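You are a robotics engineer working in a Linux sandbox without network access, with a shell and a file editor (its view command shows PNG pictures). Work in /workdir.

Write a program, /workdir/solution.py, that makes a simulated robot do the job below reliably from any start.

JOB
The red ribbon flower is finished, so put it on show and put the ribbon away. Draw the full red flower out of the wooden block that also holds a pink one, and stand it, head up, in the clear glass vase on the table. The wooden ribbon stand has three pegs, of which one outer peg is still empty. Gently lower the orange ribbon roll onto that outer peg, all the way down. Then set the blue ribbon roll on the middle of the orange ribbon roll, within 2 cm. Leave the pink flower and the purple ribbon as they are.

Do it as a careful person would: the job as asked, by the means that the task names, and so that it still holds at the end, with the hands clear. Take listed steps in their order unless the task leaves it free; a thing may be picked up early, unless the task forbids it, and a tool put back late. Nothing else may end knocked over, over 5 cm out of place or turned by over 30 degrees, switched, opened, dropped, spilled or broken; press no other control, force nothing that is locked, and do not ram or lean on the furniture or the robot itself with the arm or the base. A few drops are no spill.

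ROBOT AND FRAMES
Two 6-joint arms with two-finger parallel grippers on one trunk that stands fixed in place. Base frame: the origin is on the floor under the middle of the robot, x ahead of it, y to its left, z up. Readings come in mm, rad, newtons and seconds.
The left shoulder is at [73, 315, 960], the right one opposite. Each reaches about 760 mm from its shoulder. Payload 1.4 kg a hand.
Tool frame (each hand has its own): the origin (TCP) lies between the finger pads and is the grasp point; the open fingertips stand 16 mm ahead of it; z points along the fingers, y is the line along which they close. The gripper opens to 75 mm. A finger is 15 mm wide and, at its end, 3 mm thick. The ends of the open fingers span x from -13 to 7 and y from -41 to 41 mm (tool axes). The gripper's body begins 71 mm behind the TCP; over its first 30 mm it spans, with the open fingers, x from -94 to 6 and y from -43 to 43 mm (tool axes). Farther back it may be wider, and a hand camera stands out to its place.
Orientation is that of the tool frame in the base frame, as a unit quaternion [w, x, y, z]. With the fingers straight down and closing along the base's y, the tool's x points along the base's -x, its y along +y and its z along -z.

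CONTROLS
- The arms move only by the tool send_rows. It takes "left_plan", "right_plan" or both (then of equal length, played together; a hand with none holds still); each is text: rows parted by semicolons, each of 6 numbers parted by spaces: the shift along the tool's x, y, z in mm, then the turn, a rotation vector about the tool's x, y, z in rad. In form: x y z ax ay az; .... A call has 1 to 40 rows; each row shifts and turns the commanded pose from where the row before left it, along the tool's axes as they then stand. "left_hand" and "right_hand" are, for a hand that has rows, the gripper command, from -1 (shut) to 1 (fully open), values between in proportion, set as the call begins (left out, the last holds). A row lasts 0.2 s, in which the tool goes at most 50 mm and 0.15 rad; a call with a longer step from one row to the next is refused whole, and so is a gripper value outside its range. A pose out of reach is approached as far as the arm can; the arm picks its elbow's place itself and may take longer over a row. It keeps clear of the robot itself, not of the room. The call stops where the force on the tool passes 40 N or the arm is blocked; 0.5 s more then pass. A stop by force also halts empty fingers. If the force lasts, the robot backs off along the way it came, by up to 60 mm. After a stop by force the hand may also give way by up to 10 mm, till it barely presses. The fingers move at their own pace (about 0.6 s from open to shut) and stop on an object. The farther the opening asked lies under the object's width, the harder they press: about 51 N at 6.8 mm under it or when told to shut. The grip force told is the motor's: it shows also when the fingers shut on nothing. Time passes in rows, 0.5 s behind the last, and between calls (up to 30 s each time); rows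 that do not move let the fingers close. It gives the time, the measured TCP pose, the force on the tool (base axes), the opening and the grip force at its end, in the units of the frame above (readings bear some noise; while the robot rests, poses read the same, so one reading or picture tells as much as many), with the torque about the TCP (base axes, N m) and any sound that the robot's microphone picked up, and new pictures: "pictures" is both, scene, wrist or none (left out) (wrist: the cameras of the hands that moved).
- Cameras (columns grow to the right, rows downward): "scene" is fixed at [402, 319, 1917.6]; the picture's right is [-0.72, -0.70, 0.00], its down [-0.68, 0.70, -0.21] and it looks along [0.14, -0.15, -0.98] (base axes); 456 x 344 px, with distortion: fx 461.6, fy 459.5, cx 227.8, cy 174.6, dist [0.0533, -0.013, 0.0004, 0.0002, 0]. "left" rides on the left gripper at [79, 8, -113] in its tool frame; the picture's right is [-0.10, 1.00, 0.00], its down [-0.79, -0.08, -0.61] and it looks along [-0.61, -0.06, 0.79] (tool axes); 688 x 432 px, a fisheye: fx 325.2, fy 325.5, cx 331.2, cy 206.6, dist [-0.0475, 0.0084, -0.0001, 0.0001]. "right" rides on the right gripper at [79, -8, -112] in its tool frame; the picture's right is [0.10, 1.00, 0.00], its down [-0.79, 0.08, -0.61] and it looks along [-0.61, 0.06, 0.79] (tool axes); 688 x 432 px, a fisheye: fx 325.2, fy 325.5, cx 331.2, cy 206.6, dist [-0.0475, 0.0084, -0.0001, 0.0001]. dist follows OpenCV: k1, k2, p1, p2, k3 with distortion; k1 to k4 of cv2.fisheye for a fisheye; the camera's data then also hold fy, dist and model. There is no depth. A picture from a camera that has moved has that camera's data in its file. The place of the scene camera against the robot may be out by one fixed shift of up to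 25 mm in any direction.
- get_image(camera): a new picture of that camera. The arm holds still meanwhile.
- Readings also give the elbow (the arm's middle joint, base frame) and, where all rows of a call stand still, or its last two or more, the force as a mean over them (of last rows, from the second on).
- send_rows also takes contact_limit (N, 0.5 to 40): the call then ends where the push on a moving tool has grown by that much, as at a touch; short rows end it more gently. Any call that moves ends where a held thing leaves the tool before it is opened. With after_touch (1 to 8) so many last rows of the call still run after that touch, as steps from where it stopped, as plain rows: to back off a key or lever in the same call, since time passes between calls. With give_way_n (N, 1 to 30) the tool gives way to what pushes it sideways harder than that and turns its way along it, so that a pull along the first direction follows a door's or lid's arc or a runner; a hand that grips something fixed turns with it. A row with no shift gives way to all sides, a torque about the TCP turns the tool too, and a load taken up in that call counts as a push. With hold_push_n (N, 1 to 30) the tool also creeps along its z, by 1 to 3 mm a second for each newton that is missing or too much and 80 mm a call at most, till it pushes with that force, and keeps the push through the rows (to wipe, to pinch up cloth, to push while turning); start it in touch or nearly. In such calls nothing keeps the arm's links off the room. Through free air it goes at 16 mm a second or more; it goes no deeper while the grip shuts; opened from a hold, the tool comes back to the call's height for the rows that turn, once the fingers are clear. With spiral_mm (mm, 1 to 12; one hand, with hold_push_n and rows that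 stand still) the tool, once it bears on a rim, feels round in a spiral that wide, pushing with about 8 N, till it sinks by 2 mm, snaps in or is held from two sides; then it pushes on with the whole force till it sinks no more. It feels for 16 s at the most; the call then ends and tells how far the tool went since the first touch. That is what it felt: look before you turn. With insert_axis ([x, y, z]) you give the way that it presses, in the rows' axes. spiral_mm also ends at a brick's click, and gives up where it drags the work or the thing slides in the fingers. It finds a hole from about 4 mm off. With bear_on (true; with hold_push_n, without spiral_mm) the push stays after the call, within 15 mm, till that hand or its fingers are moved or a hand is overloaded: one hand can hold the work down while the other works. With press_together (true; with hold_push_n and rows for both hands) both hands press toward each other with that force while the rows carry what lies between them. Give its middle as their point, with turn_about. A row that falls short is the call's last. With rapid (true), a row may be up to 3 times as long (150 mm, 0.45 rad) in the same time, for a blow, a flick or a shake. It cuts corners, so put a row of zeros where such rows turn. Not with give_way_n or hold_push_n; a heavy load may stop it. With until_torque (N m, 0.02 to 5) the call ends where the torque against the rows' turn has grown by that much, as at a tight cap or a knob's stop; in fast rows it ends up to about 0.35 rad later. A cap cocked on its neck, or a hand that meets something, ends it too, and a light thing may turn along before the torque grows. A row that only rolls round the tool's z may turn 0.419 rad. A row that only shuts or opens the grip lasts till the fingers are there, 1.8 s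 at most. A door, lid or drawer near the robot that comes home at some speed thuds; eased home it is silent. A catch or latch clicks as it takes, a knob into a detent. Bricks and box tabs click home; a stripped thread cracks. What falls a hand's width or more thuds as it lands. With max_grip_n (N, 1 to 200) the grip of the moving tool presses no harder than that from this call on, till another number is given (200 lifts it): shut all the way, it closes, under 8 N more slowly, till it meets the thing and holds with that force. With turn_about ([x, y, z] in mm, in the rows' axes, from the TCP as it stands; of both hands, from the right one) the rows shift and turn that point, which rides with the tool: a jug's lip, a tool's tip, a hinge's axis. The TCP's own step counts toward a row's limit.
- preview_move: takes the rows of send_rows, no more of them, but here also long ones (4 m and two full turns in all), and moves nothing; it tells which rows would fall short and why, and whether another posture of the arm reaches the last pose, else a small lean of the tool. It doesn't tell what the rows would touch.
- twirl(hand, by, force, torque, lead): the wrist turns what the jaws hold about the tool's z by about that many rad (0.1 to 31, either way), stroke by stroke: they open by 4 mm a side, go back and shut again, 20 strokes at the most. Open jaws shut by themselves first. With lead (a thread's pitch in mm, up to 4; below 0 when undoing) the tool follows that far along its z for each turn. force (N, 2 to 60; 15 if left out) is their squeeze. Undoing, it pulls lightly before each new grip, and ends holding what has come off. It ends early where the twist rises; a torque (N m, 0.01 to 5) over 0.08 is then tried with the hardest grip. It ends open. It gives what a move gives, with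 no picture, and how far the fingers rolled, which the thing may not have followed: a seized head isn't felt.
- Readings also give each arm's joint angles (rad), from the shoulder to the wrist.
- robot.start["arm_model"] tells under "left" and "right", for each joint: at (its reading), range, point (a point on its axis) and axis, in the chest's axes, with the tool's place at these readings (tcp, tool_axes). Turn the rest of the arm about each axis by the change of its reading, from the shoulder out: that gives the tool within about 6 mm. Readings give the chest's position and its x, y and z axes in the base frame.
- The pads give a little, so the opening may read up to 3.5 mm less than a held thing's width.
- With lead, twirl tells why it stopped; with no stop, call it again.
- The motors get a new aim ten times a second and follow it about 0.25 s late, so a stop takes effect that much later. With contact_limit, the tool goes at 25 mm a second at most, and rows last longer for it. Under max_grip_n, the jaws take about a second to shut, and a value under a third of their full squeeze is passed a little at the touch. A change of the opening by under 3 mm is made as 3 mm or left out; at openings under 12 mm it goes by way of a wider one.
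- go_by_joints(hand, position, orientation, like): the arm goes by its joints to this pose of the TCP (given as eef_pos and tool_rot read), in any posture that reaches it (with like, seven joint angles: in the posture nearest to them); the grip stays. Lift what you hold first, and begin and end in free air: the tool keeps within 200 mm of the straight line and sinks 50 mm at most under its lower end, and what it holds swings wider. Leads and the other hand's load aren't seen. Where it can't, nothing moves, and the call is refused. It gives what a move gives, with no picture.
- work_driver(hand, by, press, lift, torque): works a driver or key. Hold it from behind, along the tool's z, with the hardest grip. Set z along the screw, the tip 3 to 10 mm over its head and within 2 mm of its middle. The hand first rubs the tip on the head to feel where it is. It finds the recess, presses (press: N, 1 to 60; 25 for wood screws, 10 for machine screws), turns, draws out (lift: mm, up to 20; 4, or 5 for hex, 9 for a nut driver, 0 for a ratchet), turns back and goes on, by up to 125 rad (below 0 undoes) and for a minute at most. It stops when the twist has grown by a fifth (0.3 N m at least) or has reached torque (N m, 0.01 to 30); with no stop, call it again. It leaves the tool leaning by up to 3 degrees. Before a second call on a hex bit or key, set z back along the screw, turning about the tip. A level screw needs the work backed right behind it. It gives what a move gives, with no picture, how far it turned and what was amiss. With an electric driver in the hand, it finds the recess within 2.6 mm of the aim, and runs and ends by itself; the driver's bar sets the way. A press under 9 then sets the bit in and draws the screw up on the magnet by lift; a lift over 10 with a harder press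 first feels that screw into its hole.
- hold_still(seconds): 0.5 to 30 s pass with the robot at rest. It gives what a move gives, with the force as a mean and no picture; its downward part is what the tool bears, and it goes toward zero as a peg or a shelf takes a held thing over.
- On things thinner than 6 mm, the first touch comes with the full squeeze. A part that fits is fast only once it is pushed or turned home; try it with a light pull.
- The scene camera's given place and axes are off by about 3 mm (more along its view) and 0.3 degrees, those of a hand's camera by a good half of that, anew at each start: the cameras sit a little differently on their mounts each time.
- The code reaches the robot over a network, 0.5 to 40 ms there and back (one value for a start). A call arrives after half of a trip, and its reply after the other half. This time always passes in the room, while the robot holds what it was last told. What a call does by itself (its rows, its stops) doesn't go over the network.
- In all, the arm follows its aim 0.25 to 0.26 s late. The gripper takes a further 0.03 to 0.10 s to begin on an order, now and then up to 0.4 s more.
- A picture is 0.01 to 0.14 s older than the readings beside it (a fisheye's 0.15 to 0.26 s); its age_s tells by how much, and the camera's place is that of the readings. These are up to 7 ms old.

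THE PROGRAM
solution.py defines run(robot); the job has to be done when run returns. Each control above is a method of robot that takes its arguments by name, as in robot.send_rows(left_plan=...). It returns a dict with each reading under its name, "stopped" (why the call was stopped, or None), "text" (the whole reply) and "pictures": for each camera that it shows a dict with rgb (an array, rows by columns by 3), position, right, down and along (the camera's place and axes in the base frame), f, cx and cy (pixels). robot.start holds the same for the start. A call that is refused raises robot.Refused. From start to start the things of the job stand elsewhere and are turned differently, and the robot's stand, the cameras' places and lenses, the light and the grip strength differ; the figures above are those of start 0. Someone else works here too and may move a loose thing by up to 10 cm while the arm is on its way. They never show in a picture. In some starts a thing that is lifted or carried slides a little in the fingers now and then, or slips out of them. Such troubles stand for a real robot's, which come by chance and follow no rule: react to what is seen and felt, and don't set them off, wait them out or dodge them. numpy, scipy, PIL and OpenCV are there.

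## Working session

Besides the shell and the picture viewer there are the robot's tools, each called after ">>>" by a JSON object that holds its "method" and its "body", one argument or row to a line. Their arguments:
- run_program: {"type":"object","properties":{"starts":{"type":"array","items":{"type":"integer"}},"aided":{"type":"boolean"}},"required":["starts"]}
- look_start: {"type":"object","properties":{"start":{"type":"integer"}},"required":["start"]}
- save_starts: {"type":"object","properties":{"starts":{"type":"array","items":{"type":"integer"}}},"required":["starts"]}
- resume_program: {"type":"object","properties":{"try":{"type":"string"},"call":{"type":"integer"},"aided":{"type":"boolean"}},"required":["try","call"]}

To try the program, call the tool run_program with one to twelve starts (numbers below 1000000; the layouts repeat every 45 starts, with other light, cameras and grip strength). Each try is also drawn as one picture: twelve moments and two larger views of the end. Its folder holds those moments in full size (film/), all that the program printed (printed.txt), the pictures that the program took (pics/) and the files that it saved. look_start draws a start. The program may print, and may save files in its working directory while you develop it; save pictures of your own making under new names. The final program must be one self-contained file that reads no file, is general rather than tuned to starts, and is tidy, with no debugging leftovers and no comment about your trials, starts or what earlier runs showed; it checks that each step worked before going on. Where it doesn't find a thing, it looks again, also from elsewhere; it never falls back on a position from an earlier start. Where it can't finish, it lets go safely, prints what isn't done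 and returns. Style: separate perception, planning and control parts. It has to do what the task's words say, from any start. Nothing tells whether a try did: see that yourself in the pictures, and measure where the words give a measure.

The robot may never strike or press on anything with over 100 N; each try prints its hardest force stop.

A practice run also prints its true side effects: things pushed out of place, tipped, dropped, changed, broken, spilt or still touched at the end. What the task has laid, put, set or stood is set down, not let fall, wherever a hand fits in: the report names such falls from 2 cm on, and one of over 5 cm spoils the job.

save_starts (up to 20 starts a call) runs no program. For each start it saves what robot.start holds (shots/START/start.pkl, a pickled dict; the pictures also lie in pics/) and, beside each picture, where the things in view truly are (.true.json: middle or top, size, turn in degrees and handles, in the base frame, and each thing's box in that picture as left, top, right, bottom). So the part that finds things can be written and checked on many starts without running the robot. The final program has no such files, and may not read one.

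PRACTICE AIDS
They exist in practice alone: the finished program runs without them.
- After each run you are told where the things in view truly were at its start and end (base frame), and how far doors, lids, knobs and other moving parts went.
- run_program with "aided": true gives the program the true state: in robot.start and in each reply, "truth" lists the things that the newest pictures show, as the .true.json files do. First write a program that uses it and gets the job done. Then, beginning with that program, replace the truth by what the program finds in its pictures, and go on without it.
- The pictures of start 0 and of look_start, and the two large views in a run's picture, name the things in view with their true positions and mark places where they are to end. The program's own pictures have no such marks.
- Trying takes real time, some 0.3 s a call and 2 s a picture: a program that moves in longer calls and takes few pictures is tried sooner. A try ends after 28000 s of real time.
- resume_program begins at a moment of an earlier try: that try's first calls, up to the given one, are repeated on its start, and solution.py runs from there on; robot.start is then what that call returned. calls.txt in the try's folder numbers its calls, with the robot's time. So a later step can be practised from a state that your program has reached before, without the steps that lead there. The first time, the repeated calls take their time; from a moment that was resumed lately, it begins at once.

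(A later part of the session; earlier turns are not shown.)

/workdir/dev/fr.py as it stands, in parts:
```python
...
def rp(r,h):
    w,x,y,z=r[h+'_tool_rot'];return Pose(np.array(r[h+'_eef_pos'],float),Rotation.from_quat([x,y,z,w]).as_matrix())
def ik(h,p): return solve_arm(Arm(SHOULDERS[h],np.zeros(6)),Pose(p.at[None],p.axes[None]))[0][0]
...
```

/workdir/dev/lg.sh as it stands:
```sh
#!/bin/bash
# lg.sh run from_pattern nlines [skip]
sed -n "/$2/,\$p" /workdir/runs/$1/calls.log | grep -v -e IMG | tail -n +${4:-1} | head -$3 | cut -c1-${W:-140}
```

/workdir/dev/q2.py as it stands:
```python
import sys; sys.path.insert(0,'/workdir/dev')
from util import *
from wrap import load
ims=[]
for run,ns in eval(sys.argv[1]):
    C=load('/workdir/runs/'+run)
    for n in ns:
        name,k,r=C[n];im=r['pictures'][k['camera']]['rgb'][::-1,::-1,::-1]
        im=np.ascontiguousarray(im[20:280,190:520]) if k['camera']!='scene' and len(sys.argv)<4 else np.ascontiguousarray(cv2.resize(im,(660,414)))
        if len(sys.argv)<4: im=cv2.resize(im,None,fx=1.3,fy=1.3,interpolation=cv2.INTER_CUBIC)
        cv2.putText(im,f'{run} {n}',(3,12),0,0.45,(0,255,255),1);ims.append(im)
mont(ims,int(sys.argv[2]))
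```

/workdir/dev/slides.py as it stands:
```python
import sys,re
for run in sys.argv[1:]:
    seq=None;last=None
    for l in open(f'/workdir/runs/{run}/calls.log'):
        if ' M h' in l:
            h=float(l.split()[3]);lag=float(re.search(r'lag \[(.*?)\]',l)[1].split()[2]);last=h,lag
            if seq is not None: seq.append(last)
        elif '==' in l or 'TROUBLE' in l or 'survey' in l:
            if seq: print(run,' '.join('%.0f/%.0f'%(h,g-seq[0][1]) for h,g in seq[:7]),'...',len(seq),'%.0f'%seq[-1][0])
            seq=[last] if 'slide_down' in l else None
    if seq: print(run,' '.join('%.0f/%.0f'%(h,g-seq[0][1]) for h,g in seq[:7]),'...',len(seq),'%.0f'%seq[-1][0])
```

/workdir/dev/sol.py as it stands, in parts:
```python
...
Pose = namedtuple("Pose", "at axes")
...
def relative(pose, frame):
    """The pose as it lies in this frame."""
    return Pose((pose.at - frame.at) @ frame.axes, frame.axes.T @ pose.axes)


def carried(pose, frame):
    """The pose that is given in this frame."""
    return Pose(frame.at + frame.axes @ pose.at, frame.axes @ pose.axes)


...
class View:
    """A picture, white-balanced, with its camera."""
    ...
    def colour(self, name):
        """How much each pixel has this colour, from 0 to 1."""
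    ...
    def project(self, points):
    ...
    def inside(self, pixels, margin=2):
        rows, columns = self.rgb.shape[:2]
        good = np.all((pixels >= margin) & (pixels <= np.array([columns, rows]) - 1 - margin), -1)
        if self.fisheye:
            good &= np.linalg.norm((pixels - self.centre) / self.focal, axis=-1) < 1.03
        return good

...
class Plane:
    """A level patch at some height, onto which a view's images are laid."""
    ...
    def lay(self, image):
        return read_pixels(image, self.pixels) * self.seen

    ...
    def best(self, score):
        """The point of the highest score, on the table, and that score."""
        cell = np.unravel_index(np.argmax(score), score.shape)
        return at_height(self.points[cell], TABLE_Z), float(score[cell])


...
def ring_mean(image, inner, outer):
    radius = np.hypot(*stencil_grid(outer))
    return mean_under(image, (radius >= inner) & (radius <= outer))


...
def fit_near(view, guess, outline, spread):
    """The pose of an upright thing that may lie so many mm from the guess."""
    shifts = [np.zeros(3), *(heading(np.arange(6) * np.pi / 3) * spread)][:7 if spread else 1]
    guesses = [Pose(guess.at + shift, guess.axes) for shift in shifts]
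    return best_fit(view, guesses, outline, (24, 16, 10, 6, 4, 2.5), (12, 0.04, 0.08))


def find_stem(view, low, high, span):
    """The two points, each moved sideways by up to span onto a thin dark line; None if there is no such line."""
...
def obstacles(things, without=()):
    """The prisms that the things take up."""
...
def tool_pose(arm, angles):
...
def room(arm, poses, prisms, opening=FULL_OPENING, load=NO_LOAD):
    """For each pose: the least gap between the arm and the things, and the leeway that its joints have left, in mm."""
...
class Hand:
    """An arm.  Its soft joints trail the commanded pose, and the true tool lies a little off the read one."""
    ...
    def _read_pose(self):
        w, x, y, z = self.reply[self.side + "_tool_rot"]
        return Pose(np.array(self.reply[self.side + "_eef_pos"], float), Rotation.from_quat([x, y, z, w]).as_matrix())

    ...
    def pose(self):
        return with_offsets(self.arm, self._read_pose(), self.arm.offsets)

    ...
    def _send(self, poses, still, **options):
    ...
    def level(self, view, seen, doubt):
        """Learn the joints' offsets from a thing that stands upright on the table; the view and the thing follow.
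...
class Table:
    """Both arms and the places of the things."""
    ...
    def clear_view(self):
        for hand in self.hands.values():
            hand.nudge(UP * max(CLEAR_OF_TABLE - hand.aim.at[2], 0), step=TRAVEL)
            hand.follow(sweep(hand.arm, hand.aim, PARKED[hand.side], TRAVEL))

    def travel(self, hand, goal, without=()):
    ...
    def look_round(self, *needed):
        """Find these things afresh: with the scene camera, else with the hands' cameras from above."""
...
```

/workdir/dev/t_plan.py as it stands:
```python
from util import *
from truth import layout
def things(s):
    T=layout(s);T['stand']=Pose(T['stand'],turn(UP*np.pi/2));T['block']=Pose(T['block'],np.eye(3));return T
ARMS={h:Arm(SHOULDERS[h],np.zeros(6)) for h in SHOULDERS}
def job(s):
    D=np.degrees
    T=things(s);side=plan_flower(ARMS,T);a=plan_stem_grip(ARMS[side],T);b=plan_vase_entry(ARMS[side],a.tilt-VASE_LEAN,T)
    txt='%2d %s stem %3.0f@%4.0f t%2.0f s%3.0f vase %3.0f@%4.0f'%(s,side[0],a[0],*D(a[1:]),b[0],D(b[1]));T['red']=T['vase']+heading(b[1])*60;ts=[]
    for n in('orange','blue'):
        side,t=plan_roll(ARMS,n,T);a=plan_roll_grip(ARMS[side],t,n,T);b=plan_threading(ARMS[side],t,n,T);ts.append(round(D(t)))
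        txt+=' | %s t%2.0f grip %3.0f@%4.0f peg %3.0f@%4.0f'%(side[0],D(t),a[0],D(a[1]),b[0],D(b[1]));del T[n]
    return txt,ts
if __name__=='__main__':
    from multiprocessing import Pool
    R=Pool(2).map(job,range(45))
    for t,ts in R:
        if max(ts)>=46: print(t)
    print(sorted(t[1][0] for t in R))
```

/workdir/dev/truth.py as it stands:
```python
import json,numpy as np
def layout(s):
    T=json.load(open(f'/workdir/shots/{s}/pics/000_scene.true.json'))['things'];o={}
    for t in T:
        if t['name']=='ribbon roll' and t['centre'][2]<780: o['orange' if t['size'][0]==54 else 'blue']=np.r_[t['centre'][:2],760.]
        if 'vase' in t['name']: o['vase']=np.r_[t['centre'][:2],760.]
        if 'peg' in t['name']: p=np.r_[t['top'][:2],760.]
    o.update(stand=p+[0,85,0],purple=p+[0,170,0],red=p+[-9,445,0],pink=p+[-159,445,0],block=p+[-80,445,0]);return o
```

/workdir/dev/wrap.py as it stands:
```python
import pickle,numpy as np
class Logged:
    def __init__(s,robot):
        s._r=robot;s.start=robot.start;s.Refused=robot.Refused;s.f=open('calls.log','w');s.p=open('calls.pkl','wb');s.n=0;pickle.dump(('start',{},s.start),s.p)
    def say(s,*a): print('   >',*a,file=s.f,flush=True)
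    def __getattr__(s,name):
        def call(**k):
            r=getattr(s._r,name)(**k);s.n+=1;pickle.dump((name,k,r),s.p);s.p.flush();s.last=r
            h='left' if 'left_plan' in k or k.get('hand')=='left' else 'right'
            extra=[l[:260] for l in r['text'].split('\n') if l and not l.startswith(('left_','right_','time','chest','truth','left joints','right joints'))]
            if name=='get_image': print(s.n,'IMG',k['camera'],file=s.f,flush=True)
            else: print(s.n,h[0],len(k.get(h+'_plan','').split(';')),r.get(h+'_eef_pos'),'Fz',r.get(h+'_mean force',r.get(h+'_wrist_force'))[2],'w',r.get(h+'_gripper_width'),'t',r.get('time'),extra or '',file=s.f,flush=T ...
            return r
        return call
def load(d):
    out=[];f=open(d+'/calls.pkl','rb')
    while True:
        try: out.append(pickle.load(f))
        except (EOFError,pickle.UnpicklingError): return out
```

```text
truly, at the start (base frame, mm): finished flower middle [521.0, 330.0, 868.0], turned -90.0 degrees; glass vase middle [450.0, 166.0, 825.0], turned 52.0 degrees; ribbon roll middle [417.0, -149.0, 772.0], turned 101.0 degrees; third ribbon stand peg top [530.0, -115.0, 776.0], turned -90.0 degrees; ribbon roll middle [402.0, 0.0, 772.0], turned 6.0 degrees; finished flower middle [371.0, 330.0, 868.0], turned -90.0 degrees; glued petal middle [355.0, 356.0, 954.0], its own corners [[365.0, 353.0, 949.0], [358.0, 368.0, 962.0], [343.0, 361.0, 962.0], [350.0, 346.0, 949.0]], 84% lying open; glued petal middle [383.0, 353.0, 955.0], its own corners [[386.0, 342.0, 951.0], [395.0, 355.0, 965.0], [382.0, 365.0, 964.0], [373.0, 352.0, 950.0]], 78% lying open; glued petal middle [366.0, 350.0, 966.0], its own corners [[374.0, 347.0, 959.0], [373.0, 353.0, 979.0], [357.0, 353.0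, 978.0], [358.0, 346.0, 958.0]], 42% lying open; glued petal middle [339.0, 333.0, 954.0], its own corners [[346.0, 341.0, 949.0], [331.0, 343.0, 963.0], [329.0, 326.0, 962.0], [345.0, 324.0, 949.0]], 84% lying open; glued petal middle [395.0, 326.0, 956.0], its own corners [[387.0, 319.0, 950.0], [402.0, 317.0, 965.0], [404.0, 333.0, 966.0], [390.0, 335.0, 950.0]], 79% lying open; glued petal middle [386.0, 330.0, 967.0], its own corners [[383.0, 322.0, 959.0], [389.0, 322.0, 979.0], [388.0, 338.0, 979.0], [383.0, 338.0, 959.0]], 37% lying open; glued petal middle [346.0, 330.0, 965.0], its own corners [[350.0, 338.0, 958.0], [343.0, 338.0, 977.0], [343.0, 322.0, 977.0], [350.0, 322.0, 958.0]], 44% lying open; glued petal middle [351.0, 306.0, 954.0], its own corners [[348.0, 316.0, 948.0], [339.0, 304.0, 963.0], [353.0, 294.0, 963.0], [362.0, 308.0, 950.0]], 82% lying open; glued petal middle [376.0, 304.0, 955.0], its own corners [[366.0, 307.0, 950.0], [371.0, 292.0, 964.0], [387.0, 298.0, 965.0], [382.0, 313.0, 951.0]], 81% lying open; flower stand middle [450.0, 330.0, 785.0], turned -90.0 degrees
truly, at the end (base frame, mm): finished flower middle [462.0, 176.0, 858.0], turned -20.0 degrees; glass vase middle [450.0, 166.0, 825.0], turned 52.0 degrees; ribbon roll middle [532.0, -115.0, 788.0], turned 102.0 degrees; third ribbon stand peg top [530.0, -115.0, 776.0], turned -90.0 degrees; ribbon roll middle [531.0, -115.0, 813.0], turned 10.0 degrees; glued petal middle [354.0, 350.0, 954.0], its own corners [[364.0, 346.0, 950.0], [359.0, 361.0, 964.0], [343.0, 357.0, 962.0], [348.0, 342.0, 949.0]], 79% lying open; glued petal middle [334.0, 331.0, 952.0], its own corners [[343.0, 338.0, 948.0], [328.0, 342.0, 962.0], [322.0, 326.0, 960.0], [338.0, 322.0,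 947.0]], 84% lying open; glued petal middle [341.0, 326.0, 964.0], its own corners [[346.0, 334.0, 957.0], [339.0, 334.0, 976.0], [335.0, 318.0, 975.0], [343.0, 318.0, 956.0]], 44% lying open; glued petal middle [363.0, 341.0, 967.0], its own corners [[372.0, 337.0, 959.0], [371.0, 342.0, 979.0], [355.0, 345.0, 978.0], [355.0, 340.0, 958.0]], 38% lying open; glued petal middle [382.0, 341.0, 957.0], its own corners [[383.0, 331.0, 951.0], [394.0, 341.0, 966.0], [382.0, 352.0, 966.0], [372.0, 343.0, 951.0]], 78% lying open; glued petal middle [341.0, 302.0, 951.0], its own corners [[340.0, 313.0, 946.0], [328.0, 302.0, 960.0], [340.0, 290.0, 959.0], [352.0, 302.0, 948.0]], 87% lying open; glued petal middle [355.0, 303.0, 964.0], its own corners [[348.0, 309.0, 956.0], [345.0, 302.0, 976.0], [361.0, 298.0, 977.0], [364.0, 304.0, 957.0]], 46% lying open; glued petal middle [379.0, 318.0, 967.0], its own corners [[375.0, 311.0, 958.0], [380.0, 309.0, 979.0], [382.0, 325.0, 980.0], [378.0, 327.0, 959.0]], 34% lying open; glued petal middle [365.0, 295.0, 953.0], its own corners [[356.0, 300.0, 948.0], [357.0, 284.0, 961.0], [374.0, 287.0, 963.0], [373.0, 303.0, 949.0]], 84% lying open; glued petal middle [387.0, 313.0, 956.0], its own corners [[379.0, 308.0, 950.0], [392.0, 302.0, 964.0], [397.0, 317.0, 966.0], [385.0, 323.0, 950.0]], 75% lying open; finished flower middle [368.0, 326.0, 868.0], turned -102.0 degrees

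start 78: the program ran to its end; ended at 209 s after 134 calls; force stops 0; side effects: none; picture: runs/024_start78/film.png
truly, at the start (base frame, mm): finished flower middle [621.0, 330.0, 868.0], turned -90.0 degrees; glass vase middle [537.0, 215.0, 825.0], turned -106.0 degrees; ribbon roll middle [491.0, -258.0, 772.0], turned -60.0 degrees; third ribbon stand peg top [630.0, -115.0, 776.0], turned -90.0 degrees; ribbon roll middle [516.0, -35.0, 772.0], turned -5.0 degrees; ribbon end middle [512.0, -245.0, 773.0], its own corners [[511.0, -278.0, 760.0], [488.0, -223.0, 760.0], [488.0, -223.0, 785.0], [511.0, -278.0, 785.0]], 15% lying open; glued petal middle [455.0, 356.0, 954.0], its own corners [[465.0, 353.0, 949.0], [458.0, 368.0, 962.0], [443.0, 361.0, 962.0], [450.0, 346.0, 949.0]], 84% lying open; glued petal middle [483.0, 353.0, 955.0], its own corners [[486.0, 342.0, 951.0], [495.0, 355.0, 965.0], [482.0, 365.0, 964.0], [473.0, 352.0, 950.0]], 78% lying open; glued petal middle [495.0, 326.0, 956.0], its own corners [[487.0, 319.0, 950.0], [502.0, 317.0, 965.0], [504.0, 333.0, 966.0], [490.0, 335.0, 950.0]], 80% lying open; flower stand middle [550.0, 330.0, 785.0], turned -90.0 degrees; glued petal middle [589.0, 334.0, 954.0], its own corners [[596.0, 341.0, 949.0], [581.0, 343.0, 963.0], [579.0, 327.0, 962.0], [595.0, 325.0, 949.0]], 83% lying open; glued petal middle [599.0, 307.0, 953.0], its own corners [[597.0, 317.0, 948.0], [587.0, 304.0, 960.0], [600.0, 294.0, 961.0], [610.0, 307.0, 948.0]], 85% lying open; glued petal middle [596.0, 330.0, 965.0], its own corners [[600.0, 338.0, 957.0], [592.0, 338.0, 977.0], [593.0, 321.0, 977.0], [600.0, 321.0, 957.0]], 44% lying open; glued petal middle [605.0, 356.0, 953.0], its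 own corners [[615.0, 353.0, 949.0], [608.0, 368.0, 962.0], [593.0, 361.0, 961.0], [600.0, 347.0, 948.0]], 86% lying open; glued petal middle [616.0, 311.0, 966.0], its own corners [[608.0, 314.0, 958.0], [607.0, 308.0, 978.0], [623.0, 308.0, 979.0], [624.0, 313.0, 959.0]], 39% lying open; glued petal middle [616.0, 349.0, 966.0], its own corners [[625.0, 346.0, 959.0], [624.0, 352.0, 979.0], [607.0, 352.0, 978.0], [608.0, 346.0, 958.0]], 40% lying open
truly, at the end (base frame, mm): finished flower middle [549.0, 227.0, 858.0], turned 2.0 degrees; glass vase middle [537.0, 215.0, 825.0], turned -106.0 degrees; ribbon roll middle [633.0, -114.0, 788.0], turned -65.0 degrees; third ribbon stand peg top [634.0, -115.0, 776.0], turned -89.0 degrees; ribbon roll middle [635.0, -115.0, 813.0], turned -12.0 degrees; glued petal middle [438.0, 333.0, 954.0], its own corners [[446.0, 341.0, 949.0], [431.0, 343.0, 963.0], [428.0, 326.0, 962.0], [444.0, 324.0, 949.0]], 86% lying open; glued petal middle [454.0, 356.0, 954.0], its own corners [[465.0, 353.0, 949.0], [457.0, 368.0, 962.0], [443.0, 361.0, 962.0], [450.0, 346.0, 949.0]], 84% lying open; glued petal middle [446.0, 330.0, 965.0], its own corners [[450.0, 338.0, 958.0], [443.0, 338.0, 977.0], [442.0, 322.0, 977.0], [450.0, 322.0, 958.0]], 44% lying open; glued petal middle [465.0, 350.0, 966.0], its own corners [[474.0, 347.0, 959.0], [473.0, 353.0, 979.0], [457.0, 352.0, 978.0], [458.0, 346.0, 958.0]], 41% lying open; glued petal middle [451.0, 306.0, 954.0], its own corners [[448.0, 316.0, 948.0], [439.0, 304.0, 963.0], [452.0, 294.0, 963.0], [462.0, 308.0, 950.0]], 82% lying open; glued petal middle [483.0, 353.0, 955.0], its own corners [[486.0, 342.0, 951.0], [495.0, 355.0, 965.0], [481.0, 364.0, 964.0], [473.0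, 352.0, 950.0]], 78% lying open; glued petal middle [465.0, 311.0, 966.0], its own corners [[457.0, 314.0, 958.0], [456.0, 308.0, 978.0], [472.0, 307.0, 979.0], [473.0, 313.0, 959.0]], 38% lying open; glued petal middle [485.0, 330.0, 967.0], its own corners [[482.0, 322.0, 959.0], [488.0, 322.0, 979.0], [488.0, 338.0, 979.0], [482.0, 338.0, 959.0]], 37% lying open; finished flower middle [470.0, 330.0, 868.0], turned -90.0 degrees; glued petal middle [476.0, 304.0, 955.0], its own corners [[466.0, 307.0, 950.0], [471.0, 292.0, 964.0], [486.0, 298.0, 965.0], [482.0, 313.0, 951.0]], 81% lying open; glued petal middle [494.0, 326.0, 956.0], its own corners [[487.0, 319.0, 950.0], [502.0, 317.0, 965.0], [503.0, 333.0, 966.0], [489.0, 335.0, 950.0]], 78% lying open

start 79: the program ran to its end; ended at 257 s after 162 calls; force stops 0; side effects: none; picture: runs/024_start79/film.png
truly, at the start (base frame, mm): finished flower middle [671.0, 280.0, 868.0], turned -90.0 degrees; glass vase middle [617.0, 160.0, 825.0], turned -45.0 degrees; ribbon roll middle [514.0, -217.0, 772.0], turned -76.0 degrees; third ribbon stand peg top [680.0, -165.0, 776.0], turned -90.0 degrees; ribbon roll middle [536.0, -55.0, 772.0], turned -143.0 degrees; glued petal middle [489.0, 283.0, 954.0], its own corners [[496.0, 291.0, 949.0], [481.0, 293.0, 963.0], [479.0, 276.0, 962.0], [495.0, 274.0, 949.0]], 84% lying open; ribbon end middle [538.0, -210.0, 773.0], its own corners [[528.0, -241.0, 760.0], [521.0, -183.0, 760.0], [521.0, -183.0, 785.0], [528.0, -241.0, 785.0]], 15% lying open; glued petal middle [505.0, 306.0, 954.0], its own corners [[515.0, 303.0, 949.0], [508.0, 318.0, 962.0], [493.0, 311.0, 962.0], [500.0, 296.0, 949.0]], 84% lying open; glued petal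 middle [501.0, 256.0, 954.0], its own corners [[498.0, 266.0, 948.0], [489.0, 254.0, 963.0], [503.0, 244.0, 963.0], [512.0, 258.0, 950.0]], 82% lying open; finished flower middle [521.0, 280.0, 868.0], turned -90.0 degrees; glued petal middle [516.0, 300.0, 966.0], its own corners [[524.0, 297.0, 959.0], [523.0, 303.0, 979.0], [507.0, 303.0, 978.0], [508.0, 296.0, 958.0]], 42% lying open; glued petal middle [515.0, 261.0, 966.0], its own corners [[507.0, 264.0, 958.0], [506.0, 258.0, 978.0], [522.0, 257.0, 979.0], [524.0, 263.0, 959.0]], 38% lying open; glued petal middle [526.0, 254.0, 955.0], its own corners [[516.0, 257.0, 950.0], [521.0, 242.0, 964.0], [537.0, 248.0, 965.0], [532.0, 263.0, 951.0]], 81% lying open; glued petal middle [533.0, 303.0, 955.0], its own corners [[536.0, 292.0, 951.0], [545.0, 305.0, 965.0], [532.0, 315.0, 964.0], [523.0, 302.0, 950.0]], 78% lying open; glued petal middle [536.0, 280.0, 967.0], its own corners [[533.0, 272.0, 959.0], [539.0, 272.0, 979.0], [538.0, 288.0, 979.0], [533.0, 288.0, 959.0]], 37% lying open; glued petal middle [545.0, 276.0, 956.0], its own corners [[537.0, 269.0, 950.0], [552.0, 267.0, 965.0], [554.0, 283.0, 966.0], [540.0, 285.0, 950.0]], 80% lying open
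truly, at the end (base frame, mm): finished flower middle [633.0, 165.0, 858.0], turned -21.0 degrees; glass vase middle [617.0, 160.0, 825.0], turned -45.0 degrees; ribbon roll middle [685.0, -164.0, 788.0], turned -88.0 degrees; third ribbon stand peg top [685.0, -165.0, 776.0], turned -89.0 degrees; ribbon roll middle [686.0, -165.0, 813.0], turned -174.0 degrees; glued petal middle [489.0, 283.0, 954.0], its own corners [[496.0, 291.0, 949.0], [481.0, 293.0, 963.0], [479.0, 276.0, 962.0], [495.0, 274.0, 949.0]], 84% lying open; glued petal middle [505.0, 306.0, 954.0], its own corners [[515.0, 303.0, 949.0], [508.0, 318.0, 962.0], [493.0, 311.0, 962.0], [500.0, 296.0, 949.0]], 85% lying open; glued petal middle [496.0, 280.0, 965.0], its own corners [[500.0, 288.0, 958.0], [493.0, 288.0, 977.0], [493.0, 272.0, 977.0], [500.0, 272.0, 958.0]], 44% lying open; glued petal middle [516.0, 300.0, 966.0], its own corners [[524.0, 297.0, 959.0], [523.0, 303.0, 979.0], [507.0, 303.0, 978.0], [508.0, 296.0, 958.0]], 42% lying open; glued petal middle [501.0, 256.0, 954.0], its own corners [[498.0, 266.0, 948.0], [489.0, 254.0, 963.0], [503.0, 244.0, 963.0], [512.0, 258.0, 950.0]], 82% lying open; glued petal middle [533.0, 303.0, 955.0], its own corners [[536.0, 292.0, 951.0], [545.0, 305.0, 965.0], [532.0, 315.0, 964.0], [523.0, 302.0, 950.0]], 78% lying open; glued petal middle [515.0, 261.0, 966.0], its own corners [[507.0, 264.0, 958.0], [506.0, 258.0, 978.0], [522.0, 257.0, 979.0], [524.0, 263.0, 959.0]], 38% lying open; glued petal middle [536.0, 280.0, 967.0], its own corners [[533.0, 272.0, 959.0], [539.0, 272.0, 979.0], [538.0, 288.0, 979.0], [533.0, 288.0, 959.0]], 37% lying open; finished flower middle [521.0, 280.0, 868.0], turned -90.0 degrees; glued petal middle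 [526.0, 254.0, 955.0], its own corners [[516.0, 257.0, 950.0], [521.0, 242.0, 964.0], [537.0, 248.0, 965.0], [532.0, 263.0, 951.0]], 81% lying open; glued petal middle [545.0, 276.0, 956.0], its own corners [[537.0, 269.0, 950.0], [552.0, 267.0, 965.0], [554.0, 283.0, 966.0], [540.0, 285.0, 950.0]], 80% lying open

start 80: the simulator could not run this start; take another

start 81: the program ran to its end; ended at 206 s after 137 calls; force stops 0; side effects: none; picture: runs/024_start81/film.png
truly, at the start (base frame, mm): finished flower middle [671.0, 280.0, 868.0], turned -90.0 degrees; glass vase middle [516.0, 103.0, 825.0], turned -84.0 degrees; ribbon roll middle [530.0, -272.0, 772.0], turned -95.0 degrees; third ribbon stand peg top [680.0, -165.0, 776.0], turned -90.0 degrees; ribbon roll middle [572.0, -115.0, 772.0], turned 164.0 degrees; glued petal middle [489.0, 283.0, 954.0], its own corners [[496.0, 291.0, 949.0], [481.0, 293.0, 963.0], [479.0, 276.0, 962.0], [495.0, 274.0, 949.0]], 84% lying open; ribbon end middle [555.0, -274.0, 773.0], its own corners [[535.0, -300.0, 760.0], [548.0, -242.0, 760.0], [548.0, -242.0, 785.0], [535.0, -300.0, 785.0]], 16% lying open; glued petal middle [496.0, 280.0, 965.0], its own corners [[500.0, 288.0, 958.0], [493.0, 288.0, 977.0], [493.0, 272.0, 977.0], [500.0, 272.0, 958.0]], 44% lying open; glued petal middle [505.0, 306.0, 954.0], its own corners [[515.0, 303.0, 949.0], [508.0, 318.0, 962.0], [493.0, 311.0, 962.0], [500.0, 296.0, 949.0]], 84% lying open; glued petal middle [501.0, 256.0, 954.0], its own corners [[498.0, 266.0, 948.0], [489.0, 254.0, 963.0], [503.0, 244.0, 963.0], [512.0, 258.0, 950.0]], 82% lying open; finished flower middle [521.0, 280.0, 868.0], turned -90.0 degrees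; glued petal middle [516.0, 300.0, 966.0], its own corners [[524.0, 297.0, 959.0], [523.0, 303.0, 979.0], [507.0, 303.0, 978.0], [508.0, 296.0, 958.0]], 42% lying open; glued petal middle [515.0, 261.0, 966.0], its own corners [[507.0, 264.0, 958.0], [506.0, 258.0, 978.0], [522.0, 257.0, 979.0], [524.0, 263.0, 959.0]], 38% lying open; glued petal middle [526.0, 254.0, 955.0], its own corners [[516.0, 257.0, 950.0], [521.0, 242.0, 964.0], [537.0, 248.0, 965.0], [532.0, 263.0, 951.0]], 81% lying open; glued petal middle [533.0, 303.0, 955.0], its own corners [[536.0, 292.0, 951.0], [545.0, 305.0, 965.0], [532.0, 315.0, 964.0], [523.0, 302.0, 950.0]], 78% lying open; glued petal middle [545.0, 276.0, 956.0], its own corners [[537.0, 269.0, 950.0], [552.0, 267.0, 965.0], [554.0, 283.0, 966.0], [540.0, 285.0, 950.0]], 80% lying open
truly, at the end (base frame, mm): finished flower middle [531.0, 97.0, 858.0], turned -35.0 degrees; glass vase middle [516.0, 103.0, 825.0], turned -84.0 degrees; ribbon roll middle [682.0, -164.0, 788.0], turned -83.0 degrees; third ribbon stand peg top [682.0, -165.0, 776.0], turned -90.0 degrees; ribbon roll middle [683.0, -166.0, 813.0], turned 168.0 degrees; glued petal middle [489.0, 283.0, 954.0], its own corners [[496.0, 291.0, 949.0], [481.0, 293.0, 963.0], [479.0, 276.0, 962.0], [495.0, 274.0, 949.0]], 84% lying open; glued petal middle [505.0, 306.0, 954.0], its own corners [[515.0, 303.0, 949.0], [508.0, 318.0, 962.0], [493.0, 311.0, 962.0], [500.0, 296.0, 949.0]], 84% lying open; glued petal middle [496.0, 280.0, 965.0], its own corners [[500.0, 288.0, 958.0], [493.0, 288.0, 977.0], [493.0, 272.0, 977.0], [500.0, 272.0, 958.0]], 44% lying open; glued petal middle [516.0, 300.0, 966.0], its own corners [[524.0, 297.0, 959.0], [523.0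, 303.0, 979.0], [507.0, 303.0, 978.0], [508.0, 296.0, 958.0]], 42% lying open; glued petal middle [533.0, 303.0, 955.0], its own corners [[536.0, 292.0, 951.0], [545.0, 305.0, 965.0], [532.0, 315.0, 964.0], [523.0, 302.0, 950.0]], 78% lying open; glued petal middle [501.0, 256.0, 954.0], its own corners [[498.0, 266.0, 948.0], [489.0, 254.0, 963.0], [503.0, 244.0, 963.0], [512.0, 258.0, 950.0]], 82% lying open; glued petal middle [515.0, 261.0, 966.0], its own corners [[507.0, 264.0, 958.0], [506.0, 258.0, 978.0], [522.0, 257.0, 979.0], [524.0, 263.0, 959.0]], 38% lying open; finished flower middle [521.0, 280.0, 868.0], turned -90.0 degrees; glued petal middle [526.0, 254.0, 955.0], its own corners [[516.0, 257.0, 950.0], [521.0, 242.0, 964.0], [537.0, 248.0, 965.0], [532.0, 263.0, 951.0]], 81% lying open; glued petal middle [545.0, 276.0, 956.0], its own corners [[537.0, 269.0, 950.0], [552.0, 267.0, 965.0], [554.0, 283.0, 966.0], [540.0, 285.0, 950.0]], 80% lying open

start 82: the program ran to its end; ended at 212 s after 136 calls; force stops 0; side effects: none; picture: runs/024_start82/film.png
truly, at the start (base frame, mm): finished flower middle [521.0, 330.0, 868.0], turned -90.0 degrees; glass vase middle [407.0, 166.0, 825.0], turned 20.0 degrees; ribbon roll middle [466.0, -235.0, 772.0], turned 18.0 degrees; third ribbon stand peg top [530.0, -115.0, 776.0], turned -90.0 degrees; ribbon roll middle [394.0, -12.0, 772.0], turned -90.0 degrees; ribbon end middle [458.0, -212.0, 773.0], its own corners [[489.0, -219.0, 760.0], [431.0, -230.0, 760.0], [431.0, -230.0, 785.0], [489.0, -219.0, 785.0]], 14% lying open; glued petal middle [355.0, 356.0, 954.0], its own corners [[365.0, 353.0, 949.0], [358.0, 368.0, 962.0], [343.0, 361.0, 962.0], [350.0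, 346.0, 949.0]], 84% lying open; glued petal middle [383.0, 353.0, 955.0], its own corners [[386.0, 342.0, 951.0], [395.0, 355.0, 965.0], [382.0, 365.0, 964.0], [373.0, 352.0, 950.0]], 78% lying open; glued petal middle [366.0, 350.0, 966.0], its own corners [[374.0, 347.0, 959.0], [373.0, 353.0, 979.0], [357.0, 353.0, 978.0], [358.0, 346.0, 958.0]], 42% lying open; finished flower middle [371.0, 330.0, 868.0], turned -90.0 degrees; glued petal middle [339.0, 333.0, 954.0], its own corners [[346.0, 341.0, 949.0], [331.0, 343.0, 963.0], [329.0, 326.0, 962.0], [345.0, 324.0, 949.0]], 84% lying open; glued petal middle [346.0, 330.0, 965.0], its own corners [[350.0, 338.0, 958.0], [343.0, 338.0, 977.0], [343.0, 322.0, 977.0], [350.0, 322.0, 958.0]], 44% lying open; glued petal middle [386.0, 330.0, 967.0], its own corners [[383.0, 322.0, 959.0], [389.0, 322.0, 979.0], [388.0, 338.0, 979.0], [383.0, 338.0, 959.0]], 37% lying open; glued petal middle [395.0, 326.0, 956.0], its own corners [[387.0, 319.0, 950.0], [402.0, 317.0, 965.0], [404.0, 333.0, 966.0], [390.0, 335.0, 950.0]], 80% lying open; glued petal middle [351.0, 306.0, 954.0], its own corners [[348.0, 316.0, 948.0], [339.0, 304.0, 963.0], [353.0, 294.0, 963.0], [362.0, 308.0, 950.0]], 82% lying open; glued petal middle [365.0, 311.0, 966.0], its own corners [[357.0, 314.0, 958.0], [356.0, 308.0, 978.0], [372.0, 307.0, 979.0], [374.0, 313.0, 959.0]], 38% lying open
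truly, at the end (base frame, mm): finished flower middle [418.0, 178.0, 858.0], turned -3.0 degrees; glass vase middle [407.0, 166.0, 825.0], turned 20.0 degrees; ribbon roll middle [531.0, -115.0, 788.0], turned 50.0 degrees; third ribbon stand peg top [530.0, -115.0, 776.0], turned -90.0 degrees; ribbon roll middle [531.0, -114.0, 813.0], turned -66.0 degrees; glued petal middle [354.0, 356.0, 954.0], its own corners [[365.0, 353.0, 949.0], [358.0, 368.0, 962.0], [343.0, 361.0, 962.0], [350.0, 346.0, 949.0]], 85% lying open; glued petal middle [339.0, 333.0, 954.0], its own corners [[346.0, 341.0, 949.0], [331.0, 343.0, 963.0], [328.0, 326.0, 962.0], [345.0, 324.0, 949.0]], 85% lying open; glued petal middle [366.0, 350.0, 966.0], its own corners [[374.0, 347.0, 959.0], [373.0, 353.0, 979.0], [357.0, 352.0, 978.0], [358.0, 346.0, 958.0]], 42% lying open; glued petal middle [346.0, 330.0, 965.0], its own corners [[350.0, 338.0, 958.0], [343.0, 338.0, 977.0], [343.0, 322.0, 977.0], [350.0, 322.0, 958.0]], 44% lying open; glued petal middle [383.0, 353.0, 955.0], its own corners [[386.0, 342.0, 951.0], [395.0, 355.0, 965.0], [381.0, 365.0, 964.0], [373.0, 352.0, 950.0]], 78% lying open; glued petal middle [351.0, 306.0, 954.0], its own corners [[348.0, 316.0, 948.0], [339.0, 304.0, 963.0], [353.0, 294.0, 963.0], [362.0, 308.0, 950.0]], 83% lying open; glued petal middle [386.0, 330.0, 967.0], its own corners [[383.0, 322.0, 959.0], [389.0, 322.0, 979.0], [388.0, 338.0, 979.0], [383.0, 338.0, 959.0]], 37% lying open; glued petal middle [365.0, 311.0, 966.0], its own corners [[357.0, 314.0, 958.0], [356.0, 308.0, 978.0], [372.0, 307.0, 979.0], [374.0, 313.0, 959.0]], 39% lying open; glued petal middle [395.0, 326.0, 956.0], its own corners [[387.0, 319.0, 950.0], [402.0,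 317.0, 965.0], [404.0, 333.0, 966.0], [390.0, 335.0, 950.0]], 80% lying open; finished flower middle [371.0, 330.0, 868.0], turned -90.0 degrees; glued petal middle [376.0, 304.0, 955.0], its own corners [[366.0, 307.0, 950.0], [371.0, 292.0, 964.0], [387.0, 298.0, 965.0], [382.0, 313.0, 951.0]], 81% lying open

start 83: the program ran to its end; ended at 191 s after 124 calls; force stops 0; side effects: none; picture: runs/024_start83/film.png
truly, at the start (base frame, mm): finished flower middle [521.0, 330.0, 868.0], turned -90.0 degrees; glass vase middle [426.0, 190.0, 825.0], turned -26.0 degrees; ribbon roll middle [415.0, -87.0, 772.0], turned -164.0 degrees; third ribbon stand peg top [530.0, -115.0, 776.0], turned -90.0 degrees; ribbon roll middle [443.0, 5.0, 772.0], turned -94.0 degrees; ribbon end middle [423.0, -110.0, 773.0], its own corners [[391.0, -102.0, 760.0], [449.0, -93.0, 760.0], [449.0, -93.0, 785.0], [391.0, -102.0, 785.0]], 15% lying open; glued petal middle [355.0, 356.0, 954.0], its own corners [[365.0, 353.0, 949.0], [358.0, 368.0, 962.0], [343.0, 361.0, 962.0], [350.0, 346.0, 949.0]], 84% lying open; glued petal middle [383.0, 353.0, 955.0], its own corners [[386.0, 342.0, 951.0], [395.0, 355.0, 965.0], [382.0, 365.0, 964.0], [373.0, 352.0, 950.0]], 78% lying open; glued petal middle [366.0, 350.0, 966.0], its own corners [[374.0, 347.0, 959.0], [373.0, 353.0, 979.0], [357.0, 353.0, 978.0], [358.0, 346.0, 958.0]], 42% lying open; glued petal middle [339.0, 333.0, 954.0], its own corners [[346.0, 341.0, 949.0], [331.0, 343.0, 963.0], [329.0, 326.0, 962.0], [345.0, 324.0, 949.0]], 84% lying open; finished flower middle [371.0, 330.0, 868.0], turned -90.0 degrees; glued petal middle [346.0, 330.0, 965.0], its own corners [[350.0,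 338.0, 958.0], [343.0, 338.0, 977.0], [343.0, 322.0, 977.0], [350.0, 322.0, 958.0]], 44% lying open; glued petal middle [386.0, 330.0, 967.0], its own corners [[383.0, 322.0, 959.0], [389.0, 322.0, 979.0], [388.0, 338.0, 979.0], [383.0, 338.0, 959.0]], 37% lying open; glued petal middle [395.0, 326.0, 956.0], its own corners [[387.0, 319.0, 950.0], [402.0, 317.0, 965.0], [404.0, 333.0, 966.0], [390.0, 335.0, 950.0]], 80% lying open; sponge middle [645.0, -280.0, 776.0]; glued petal middle [351.0, 306.0, 954.0], its own corners [[348.0, 316.0, 948.0], [339.0, 304.0, 963.0], [353.0, 294.0, 963.0], [362.0, 308.0, 950.0]], 82% lying open
truly, at the end (base frame, mm): finished flower middle [440.0, 199.0, 858.0], turned 3.0 degrees; glass vase middle [426.0, 190.0, 825.0], turned -27.0 degrees; ribbon roll middle [528.0, -115.0, 788.0], turned -152.0 degrees; third ribbon stand peg top [530.0, -115.0, 776.0], turned -90.0 degrees; ribbon roll middle [529.0, -115.0, 814.0], turned -55.0 degrees; glued petal middle [354.0, 356.0, 954.0], its own corners [[365.0, 353.0, 949.0], [358.0, 368.0, 962.0], [343.0, 361.0, 962.0], [350.0, 346.0, 949.0]], 85% lying open; glued petal middle [339.0, 333.0, 954.0], its own corners [[346.0, 341.0, 949.0], [331.0, 343.0, 963.0], [328.0, 326.0, 962.0], [345.0, 324.0, 949.0]], 85% lying open; glued petal middle [366.0, 350.0, 966.0], its own corners [[374.0, 347.0, 959.0], [373.0, 353.0, 979.0], [357.0, 352.0, 978.0], [358.0, 346.0, 958.0]], 42% lying open; glued petal middle [346.0, 330.0, 965.0], its own corners [[350.0, 338.0, 958.0], [343.0, 338.0, 977.0], [343.0, 322.0, 977.0], [350.0, 322.0, 958.0]], 44% lying open; glued petal middle [383.0, 353.0, 955.0], its own corners [[386.0, 342.0, 951.0], [395.0, 355.0, 965.0], [381.0, 365.0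, 964.0], [373.0, 352.0, 950.0]], 78% lying open; glued petal middle [351.0, 306.0, 954.0], its own corners [[348.0, 316.0, 948.0], [339.0, 304.0, 963.0], [353.0, 294.0, 963.0], [362.0, 308.0, 950.0]], 83% lying open; glued petal middle [386.0, 330.0, 967.0], its own corners [[383.0, 322.0, 959.0], [389.0, 322.0, 979.0], [388.0, 338.0, 979.0], [383.0, 338.0, 959.0]], 37% lying open; glued petal middle [365.0, 311.0, 966.0], its own corners [[357.0, 314.0, 958.0], [356.0, 308.0, 978.0], [372.0, 307.0, 979.0], [374.0, 313.0, 959.0]], 39% lying open; glued petal middle [395.0, 326.0, 956.0], its own corners [[387.0, 319.0, 950.0], [402.0, 317.0, 965.0], [404.0, 333.0, 966.0], [390.0, 335.0, 950.0]], 80% lying open; finished flower middle [371.0, 330.0, 868.0], turned -90.0 degrees; glued petal middle [376.0, 304.0, 955.0], its own corners [[366.0, 307.0, 950.0], [371.0, 292.0, 964.0], [387.0, 298.0, 965.0], [382.0, 313.0, 951.0]], 81% lying open
```

```bash
cd /workdir && W=130 dev/lg.sh 024_start73 plan_flower 14; python3 dev/slides.py $(ls runs | grep 024) | awk '{k=$1; if($(NF)>-40) b[k]++; else g[k]++} END{for(k in g) printf "%s blocked %d; ", k, b[k]}'; echo; OMP_NUM_THREADS=1 python3 dev/bias.py 024_start72 024_start75 024_start79 024_start78; OMP_NUM_THREADS=1 python3 dev/vs.py $(ls runs | grep 024) | cut -c1-75; grep -c -e 'stopped' -e 'out of reach' runs/024*/calls.log | tr '\n' ' ' | sed 's/runs.024_start//g; s/.calls.log//g'
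```

```text
   > plan_flower left
   > == draw_flower
6 l 21 [529.7, 370.7, 896.9] Fz 0.1 w 75.1 t 15.2 
   > fit_near at [553.5 212.6 773.8] lean [0.8 4.6] yaw -2 sup 1.00
   > offs [-1.5 -1.5  1.8 -1.9  3.4  1.2]
   > find_stem (array([622.7, 209.5, 815.8]), array([618.2, 207.4, 928.8]))
8 l 5 [529.9, 370.7, 896.8] Fz -0.42 w 50.0 t 18.1 
9 l 8 [616.0, 301.1, 885.4] Fz 3.5 w 50.0 t 20.3 
   > find_stem None
   > TROUBLE the red flower's stem is not where it was
11 l 5 [616.6, 301.1, 887.2] Fz 2.27 w 50.0 t 22.0 
12 l 7 [614.2, 373.1, 878.4] Fz 1.5 w 50.0 t 24.0 
13 l 22 [233.1, 476.5, 1018.9] Fz -1.6 w 50.0 t 29.0 
   > survey orange[ 476. -292.  760.] blue[ 466. -178.  760.] vase[612.  64. 760.] pink[464. 216. 760.] purple[626. -52. 760.] sta
024_start81 blocked 0; 024_start72 blocked 2; 024_start82 blocked 0; 024_start73 blocked 0; 024_start83 blocked 0; 024_start74 blocked 0; 024_start75 blocked 0; 024_start76 blocked 0; 024_start77 blocked 0; 024_start78 blocked 0; 024_start79 blocked 2; 
024_start72 orange top 14 [-1.8 -0.2  0. ] sd [0.5 0.4 0.4] below [-2.4 -0.2 -0.5]
024_start72 blue top 4 [0.3 0.4 0.1] sd [0.3 0.3 0.2] below [-0.2  0.3 -0.3]
024_start75 orange top 9 [-0.2  0.1  0.4] sd [1.  0.4 0.9] below [-0.2  0.4  1.3]
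024_start75 blue top 3 [ 0.6  0.3 -0.2] sd [0.1 0.1 0.3] below [-0.3  0.4  0. ]
024_start79 orange top 3 [-0.6 -0.3  0.3] sd [0.1 0.3 0.1] below [-0.3 -0.6  0.1]
024_start79 blue top 15 [-1.4 -0.6 -0.2] sd [0.4 0.4 0.3] below [-1.2 -1.1 -0.4]
024_start78 orange top 3 [-0.9 -0.1  0.1] sd [0.3 0.1 0.2] below [-0.6 -0.1 -0.1]
024_start78 blue top 3 [-0.9  0.1 -0.6] sd [0.3 0.3 0.2] below [-1.  -0.1 -0.5]
024_start72 l flower [ -1.7   0.7  43.0] read [ -2.5  -1.6   7.2] prior [  
024_start74 l flower [  1.2   2.0  42.0] read [  3.1  -1.2   0.3] prior [  
024_start75 l flower [  5.4   0.5  47.0] read [  9.0  -2.7  11.0] prior [ 1
024_start76 l flower [  4.0  -0.9  44.0] read [ -6.0  -1.7  25.7] prior [ 1
024_start77 l flower [ -0.5   1.7  47.0] read [ -2.9   1.3   7.9] prior [  
024_start78 l flower [  2.0   1.9  45.0] read [ -0.3   2.3   7.3] prior [  
024_start79 l flower [  1.8   2.2  45.0] read [ -2.2   0.7  11.4] prior [  
024_start81 l flower [  4.0  -2.8  50.0] read [  1.4  -6.4  10.6] prior [ 2
024_start82 l flower [ -1.4   1.5  47.0] read [ 10.7  -0.5  -2.8] prior [  
024_start83 l flower [ -2.2   0.5  42.0] read [  5.1   0.5  -1.0] prior [  
72:0 73:0 74:0 75:0 76:0 77:0 78:0 79:1 81:0 82:0 83:0 
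```

```bash
cd /workdir && grep -n -A3 -B6 'TROUBLE the flower is not seen' runs/024_start74/calls.log | cut -c1-150 | head -12; n=$(grep -B1 'TROUBLE the flower is not seen' runs/024_start74/calls.log | head -1 | cut -d' ' -f1); python3 dev/q2.py "[('024_start73',[7,10]),('024_start74',[$n])]" 2 full; OMP_NUM_THREADS=1 python3 dev/je.py 024_start73 | head -3
```

```text
49-32 l 3 [564.3, 199.4, 890.3] Fz 2.3 w 1.1 t 61.5 
50-33 l 5 [564.5, 199.2, 890.7] Fz 1.62 w 20.1 t 63.2 
51-34 l 4 [561.4, 200.2, 895.2] Fz -3.0 w 20.1 t 64.6 
52-35 l 7 [497.6, 187.1, 919.5] Fz -1.3 w 20.1 t 66.5 
53-36 l 24 [229.1, 482.4, 1022.4] Fz 0.6 w 20.1 t 72.1 
54-37 IMG scene
55:   > TROUBLE the flower is not seen standing in the vase
56-38 IMG scene
57-   > survey orange[386. -94. 760.] blue[360.   4. 760.] vase[554. 202. 760.] pink[362. 332. 760.] purple[524.  58. 760.] stand[525.4 -26.6 760. ] y
58-39 IMG scene
024_start73
  7 l b q [  0.4   0.8  -0.5   1.2  -1.0   1.6] dq [  0.0  -6.8  10.7  -9.3   4.0  -3.8] dp [-11.2   5.9  -1.9]
 16 l b q [  0.4   0.8  -0.4   1.1  -1.0   1.5] dq [ -0.0  -6.4   9.7  -8.5   4.1  -3.7] dp [-11.2   5.2  -1.6]
```

View /workdir/view/a.png

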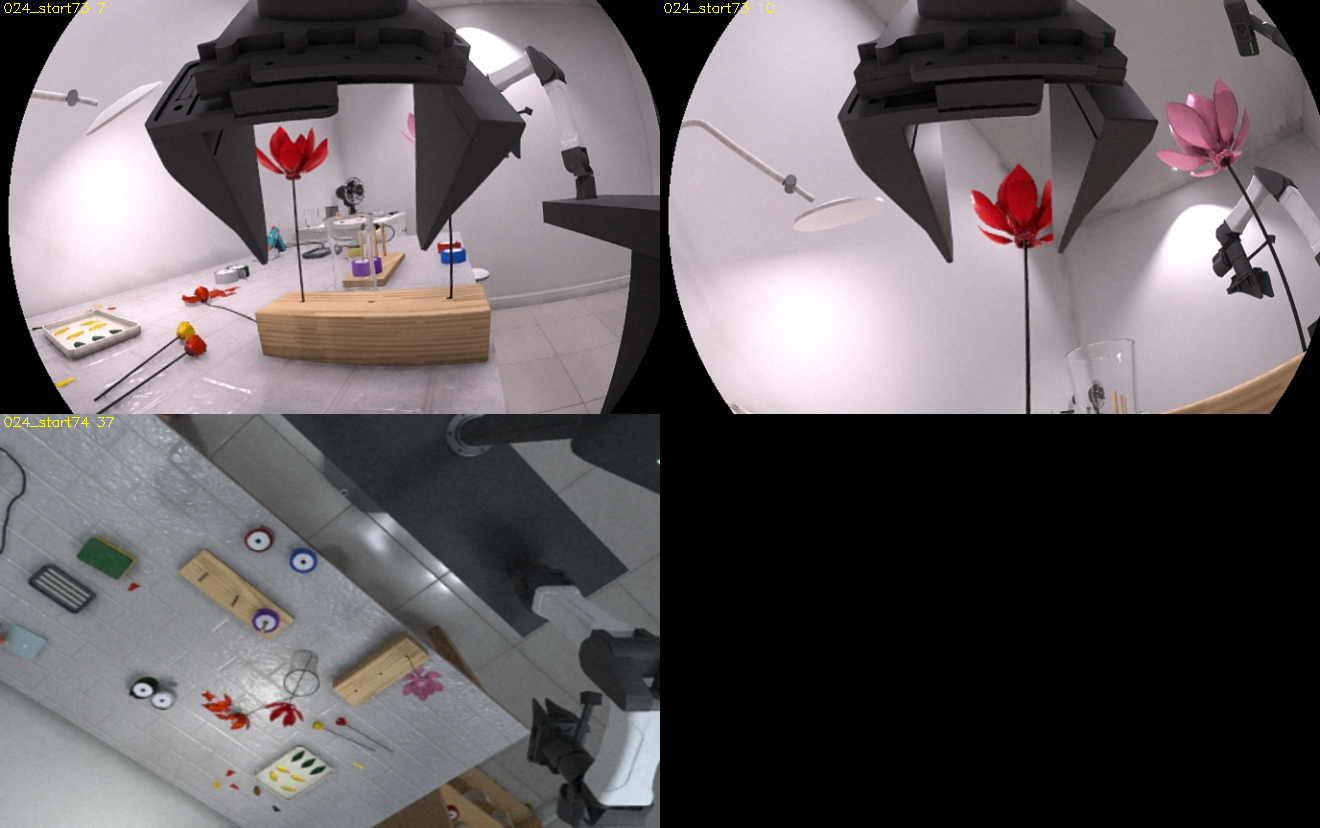

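```bash
cd /workdir && cat > /tmp/t.py <<'EOF'
import sys; sys.path.insert(0,'/workdir/dev')
from util import *
from wrap import load
from t_plan import things
from fr import rp,ik
np.set_printoptions(formatter={'float':lambda x:'%5.1f'%x})
class R:
    def __init__(s,C): s.C=C;s.start=C[0][2]
    def get_image(s,camera): return s.C[s.n][2]
C=load('/workdir/runs/024_start73');T=things(73%45);r=R(C);h=Hand(r,'left')
def look(n):
    r.n=n;h.reply=[c[2] for c in C[:n] if c[0]=='send_rows'][-1];return h.look()
v=look(7);print('cam',v.origin,'tool',h.pose.at);b=h.level(v,fit_near(v,T['block'],block_outline,22),0.008);print('cam',v.origin,'tool',h.pose.at,'block',b.at,np.degrees(b.axes[:2,2]),np.degrees(b.axes[1,0]))
low,high=np.array([622.7, 209.5, 815.8]), np.array([618.2, 207.4, 928.8])
v=look(10);print('cam',v.origin,'tool',h.pose.at,np.degrees(ik('left',h._read_pose())),find_stem(v,low,high,24),find_stem(v,low,high,50))
print(v.project(np.array([low,high])))
print(C[9][2]['left_joint angles'],C[6][2]['left_joint angles'])
C=load('/workdir/runs/024_start74');v=View(C[37][2]['pictures']['scene'])
for hgt in (150,170,190,204):
    p=Plane(v,hgt,np.array([561,200,0]),150);c=p.lay(v.colour('red'));print(hgt,p.best(ring_mean(c,8,38)-0.5*ring_mean(c,50,62)),p.best(ring_mean(c,0,25)))
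EOF
OMP_NUM_THREADS=1 python3 /tmp/t.py
```

```text
cam [488.4 502.7 895.7] tool [529.7 370.7 896.9]
cam [494.1 499.8 901.4] tool [530.1 366.4 894.0] block [550.1 216.6 760.4] [ -0.2   0.5] -4.649658109922173
cam [572.7 388.1 809.6] tool [621.5 290.4 894.7] [ 17.3  59.9  -0.6 -68.2 -77.9 -11.1] None (array([656.7, 219.1, 817.3]), array([643.8, 214.6, 930.0]))
[[239.7   6.1]
 [268.0 174.8]]
[-0.302, 1.045, 0.0, 1.559, -1.19, 0.211, 0.195] [-0.384, 0.845, 0.0, 1.096, 1.237, 0.614, -1.614]
150 (array([635.0, 226.0, 760.0]), 0.42363598942756653) (array([631.0, 228.0, 760.0]), 0.6807746291160583)
170 (array([627.0, 220.0, 760.0]), 0.40618935227394104) (array([621.0, 220.0, 760.0]), 0.671874463558197)
190 (array([687.0, 136.0, 760.0]), 0.42946183681488037) (array([611.0, 214.0, 760.0]), 0.6634334325790405)
204 (array([679.0, 132.0, 760.0]), 0.4245564639568329) (array([603.0, 208.0, 760.0]), 0.6567319631576538)
```

```bash
cd /workdir && cat > dev/x_cal.py <<'EOF'
import sys; sys.path.insert(0,'/workdir/dev')
import sol
from sol import *
from wrap import Logged
def samples(arm,things,view0,cam,count,rng):
    out=[];pr=obstacles(things)
    while len(out)<count:
        q=rng.uniform([-1.1,-0.2,-1,-1.4,-1.4,-1.9],[0.9,1.3,0.9,1.4,1.4,1.9]);P=tool_pose(arm,q)
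        if P.at[0]<200 or P.at[2]<880 or P.at[2]>1120: continue
        view0.origin,view0.axes=carried(cam,P);b=things['block']
        pts=b.at+np.array([[x,y,z] for x in(-110,0,110) for y in (-40,40) for z in (0,50)])@b.axes.T
        px=view0.project(pts)
        if not 200<np.linalg.norm(b.at-view0.origin)<380 or not view0.inside(px,12).all(): continue
        if ((px[:,1]>190)&(abs(px[:,0]-331)<170)).sum()>2: continue
        g,l=room(arm,Pose(P.at[None],P.axes[None]),pr)
        if g[0]>60 and l[0]>15: out.append((q,P))
    return out
def run(robot):
    r=Logged(robot);t=Table(r);t.clear_view();t.look_round('block');h=t.hands['left'];v=h.look();cam=relative(Pose(v.origin,v.axes),h.pose)
    S=samples(h.arm,t.things,v,cam,36,np.random.default_rng(1));q=np.array([0.8,0,0,1.5,0,0])
    while S:
        k=int(np.argmin([np.abs(s[0]-q).sum() for s in S]));q,P=S.pop(k)
        try: t.travel(h,P)
        except Trouble as e: r.say(e);continue
        h._send([],2);h.look()
EOF
cat > solution.py <<'EOF'
import sys; sys.path.insert(0,'/workdir/dev')
import x_cal
def run(robot): x_cal.run(robot)
EOF
cd dev; OMP_NUM_THREADS=1 timeout 200 python3 -c "
from x_cal import *
from util import *
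from t_plan import things,ARMS
from wrap import load
from fr import rp
C=load('/workdir/runs/024_start73');v=View(C[7][2]['pictures']['left']);cam=relative(Pose(v.origin,v.axes),rp(C[6][2],'left'))
t=time.time();S=samples(ARMS['left'],things(73%45),v,cam,36,np.random.default_rng(1));print(time.time()-t);Q=np.array([s[0] for s in S]);print(Q.min(0),Q.max(0),Q.std(0))"
```

```text
12.047488451004028
[-0.95  0.02 -0.78 -1.37 -1.37 -1.83] [0.7  1.04 0.89 1.24 1.27 1.81] [0.65 0.25 0.49 0.82 1.01 1.33]
```

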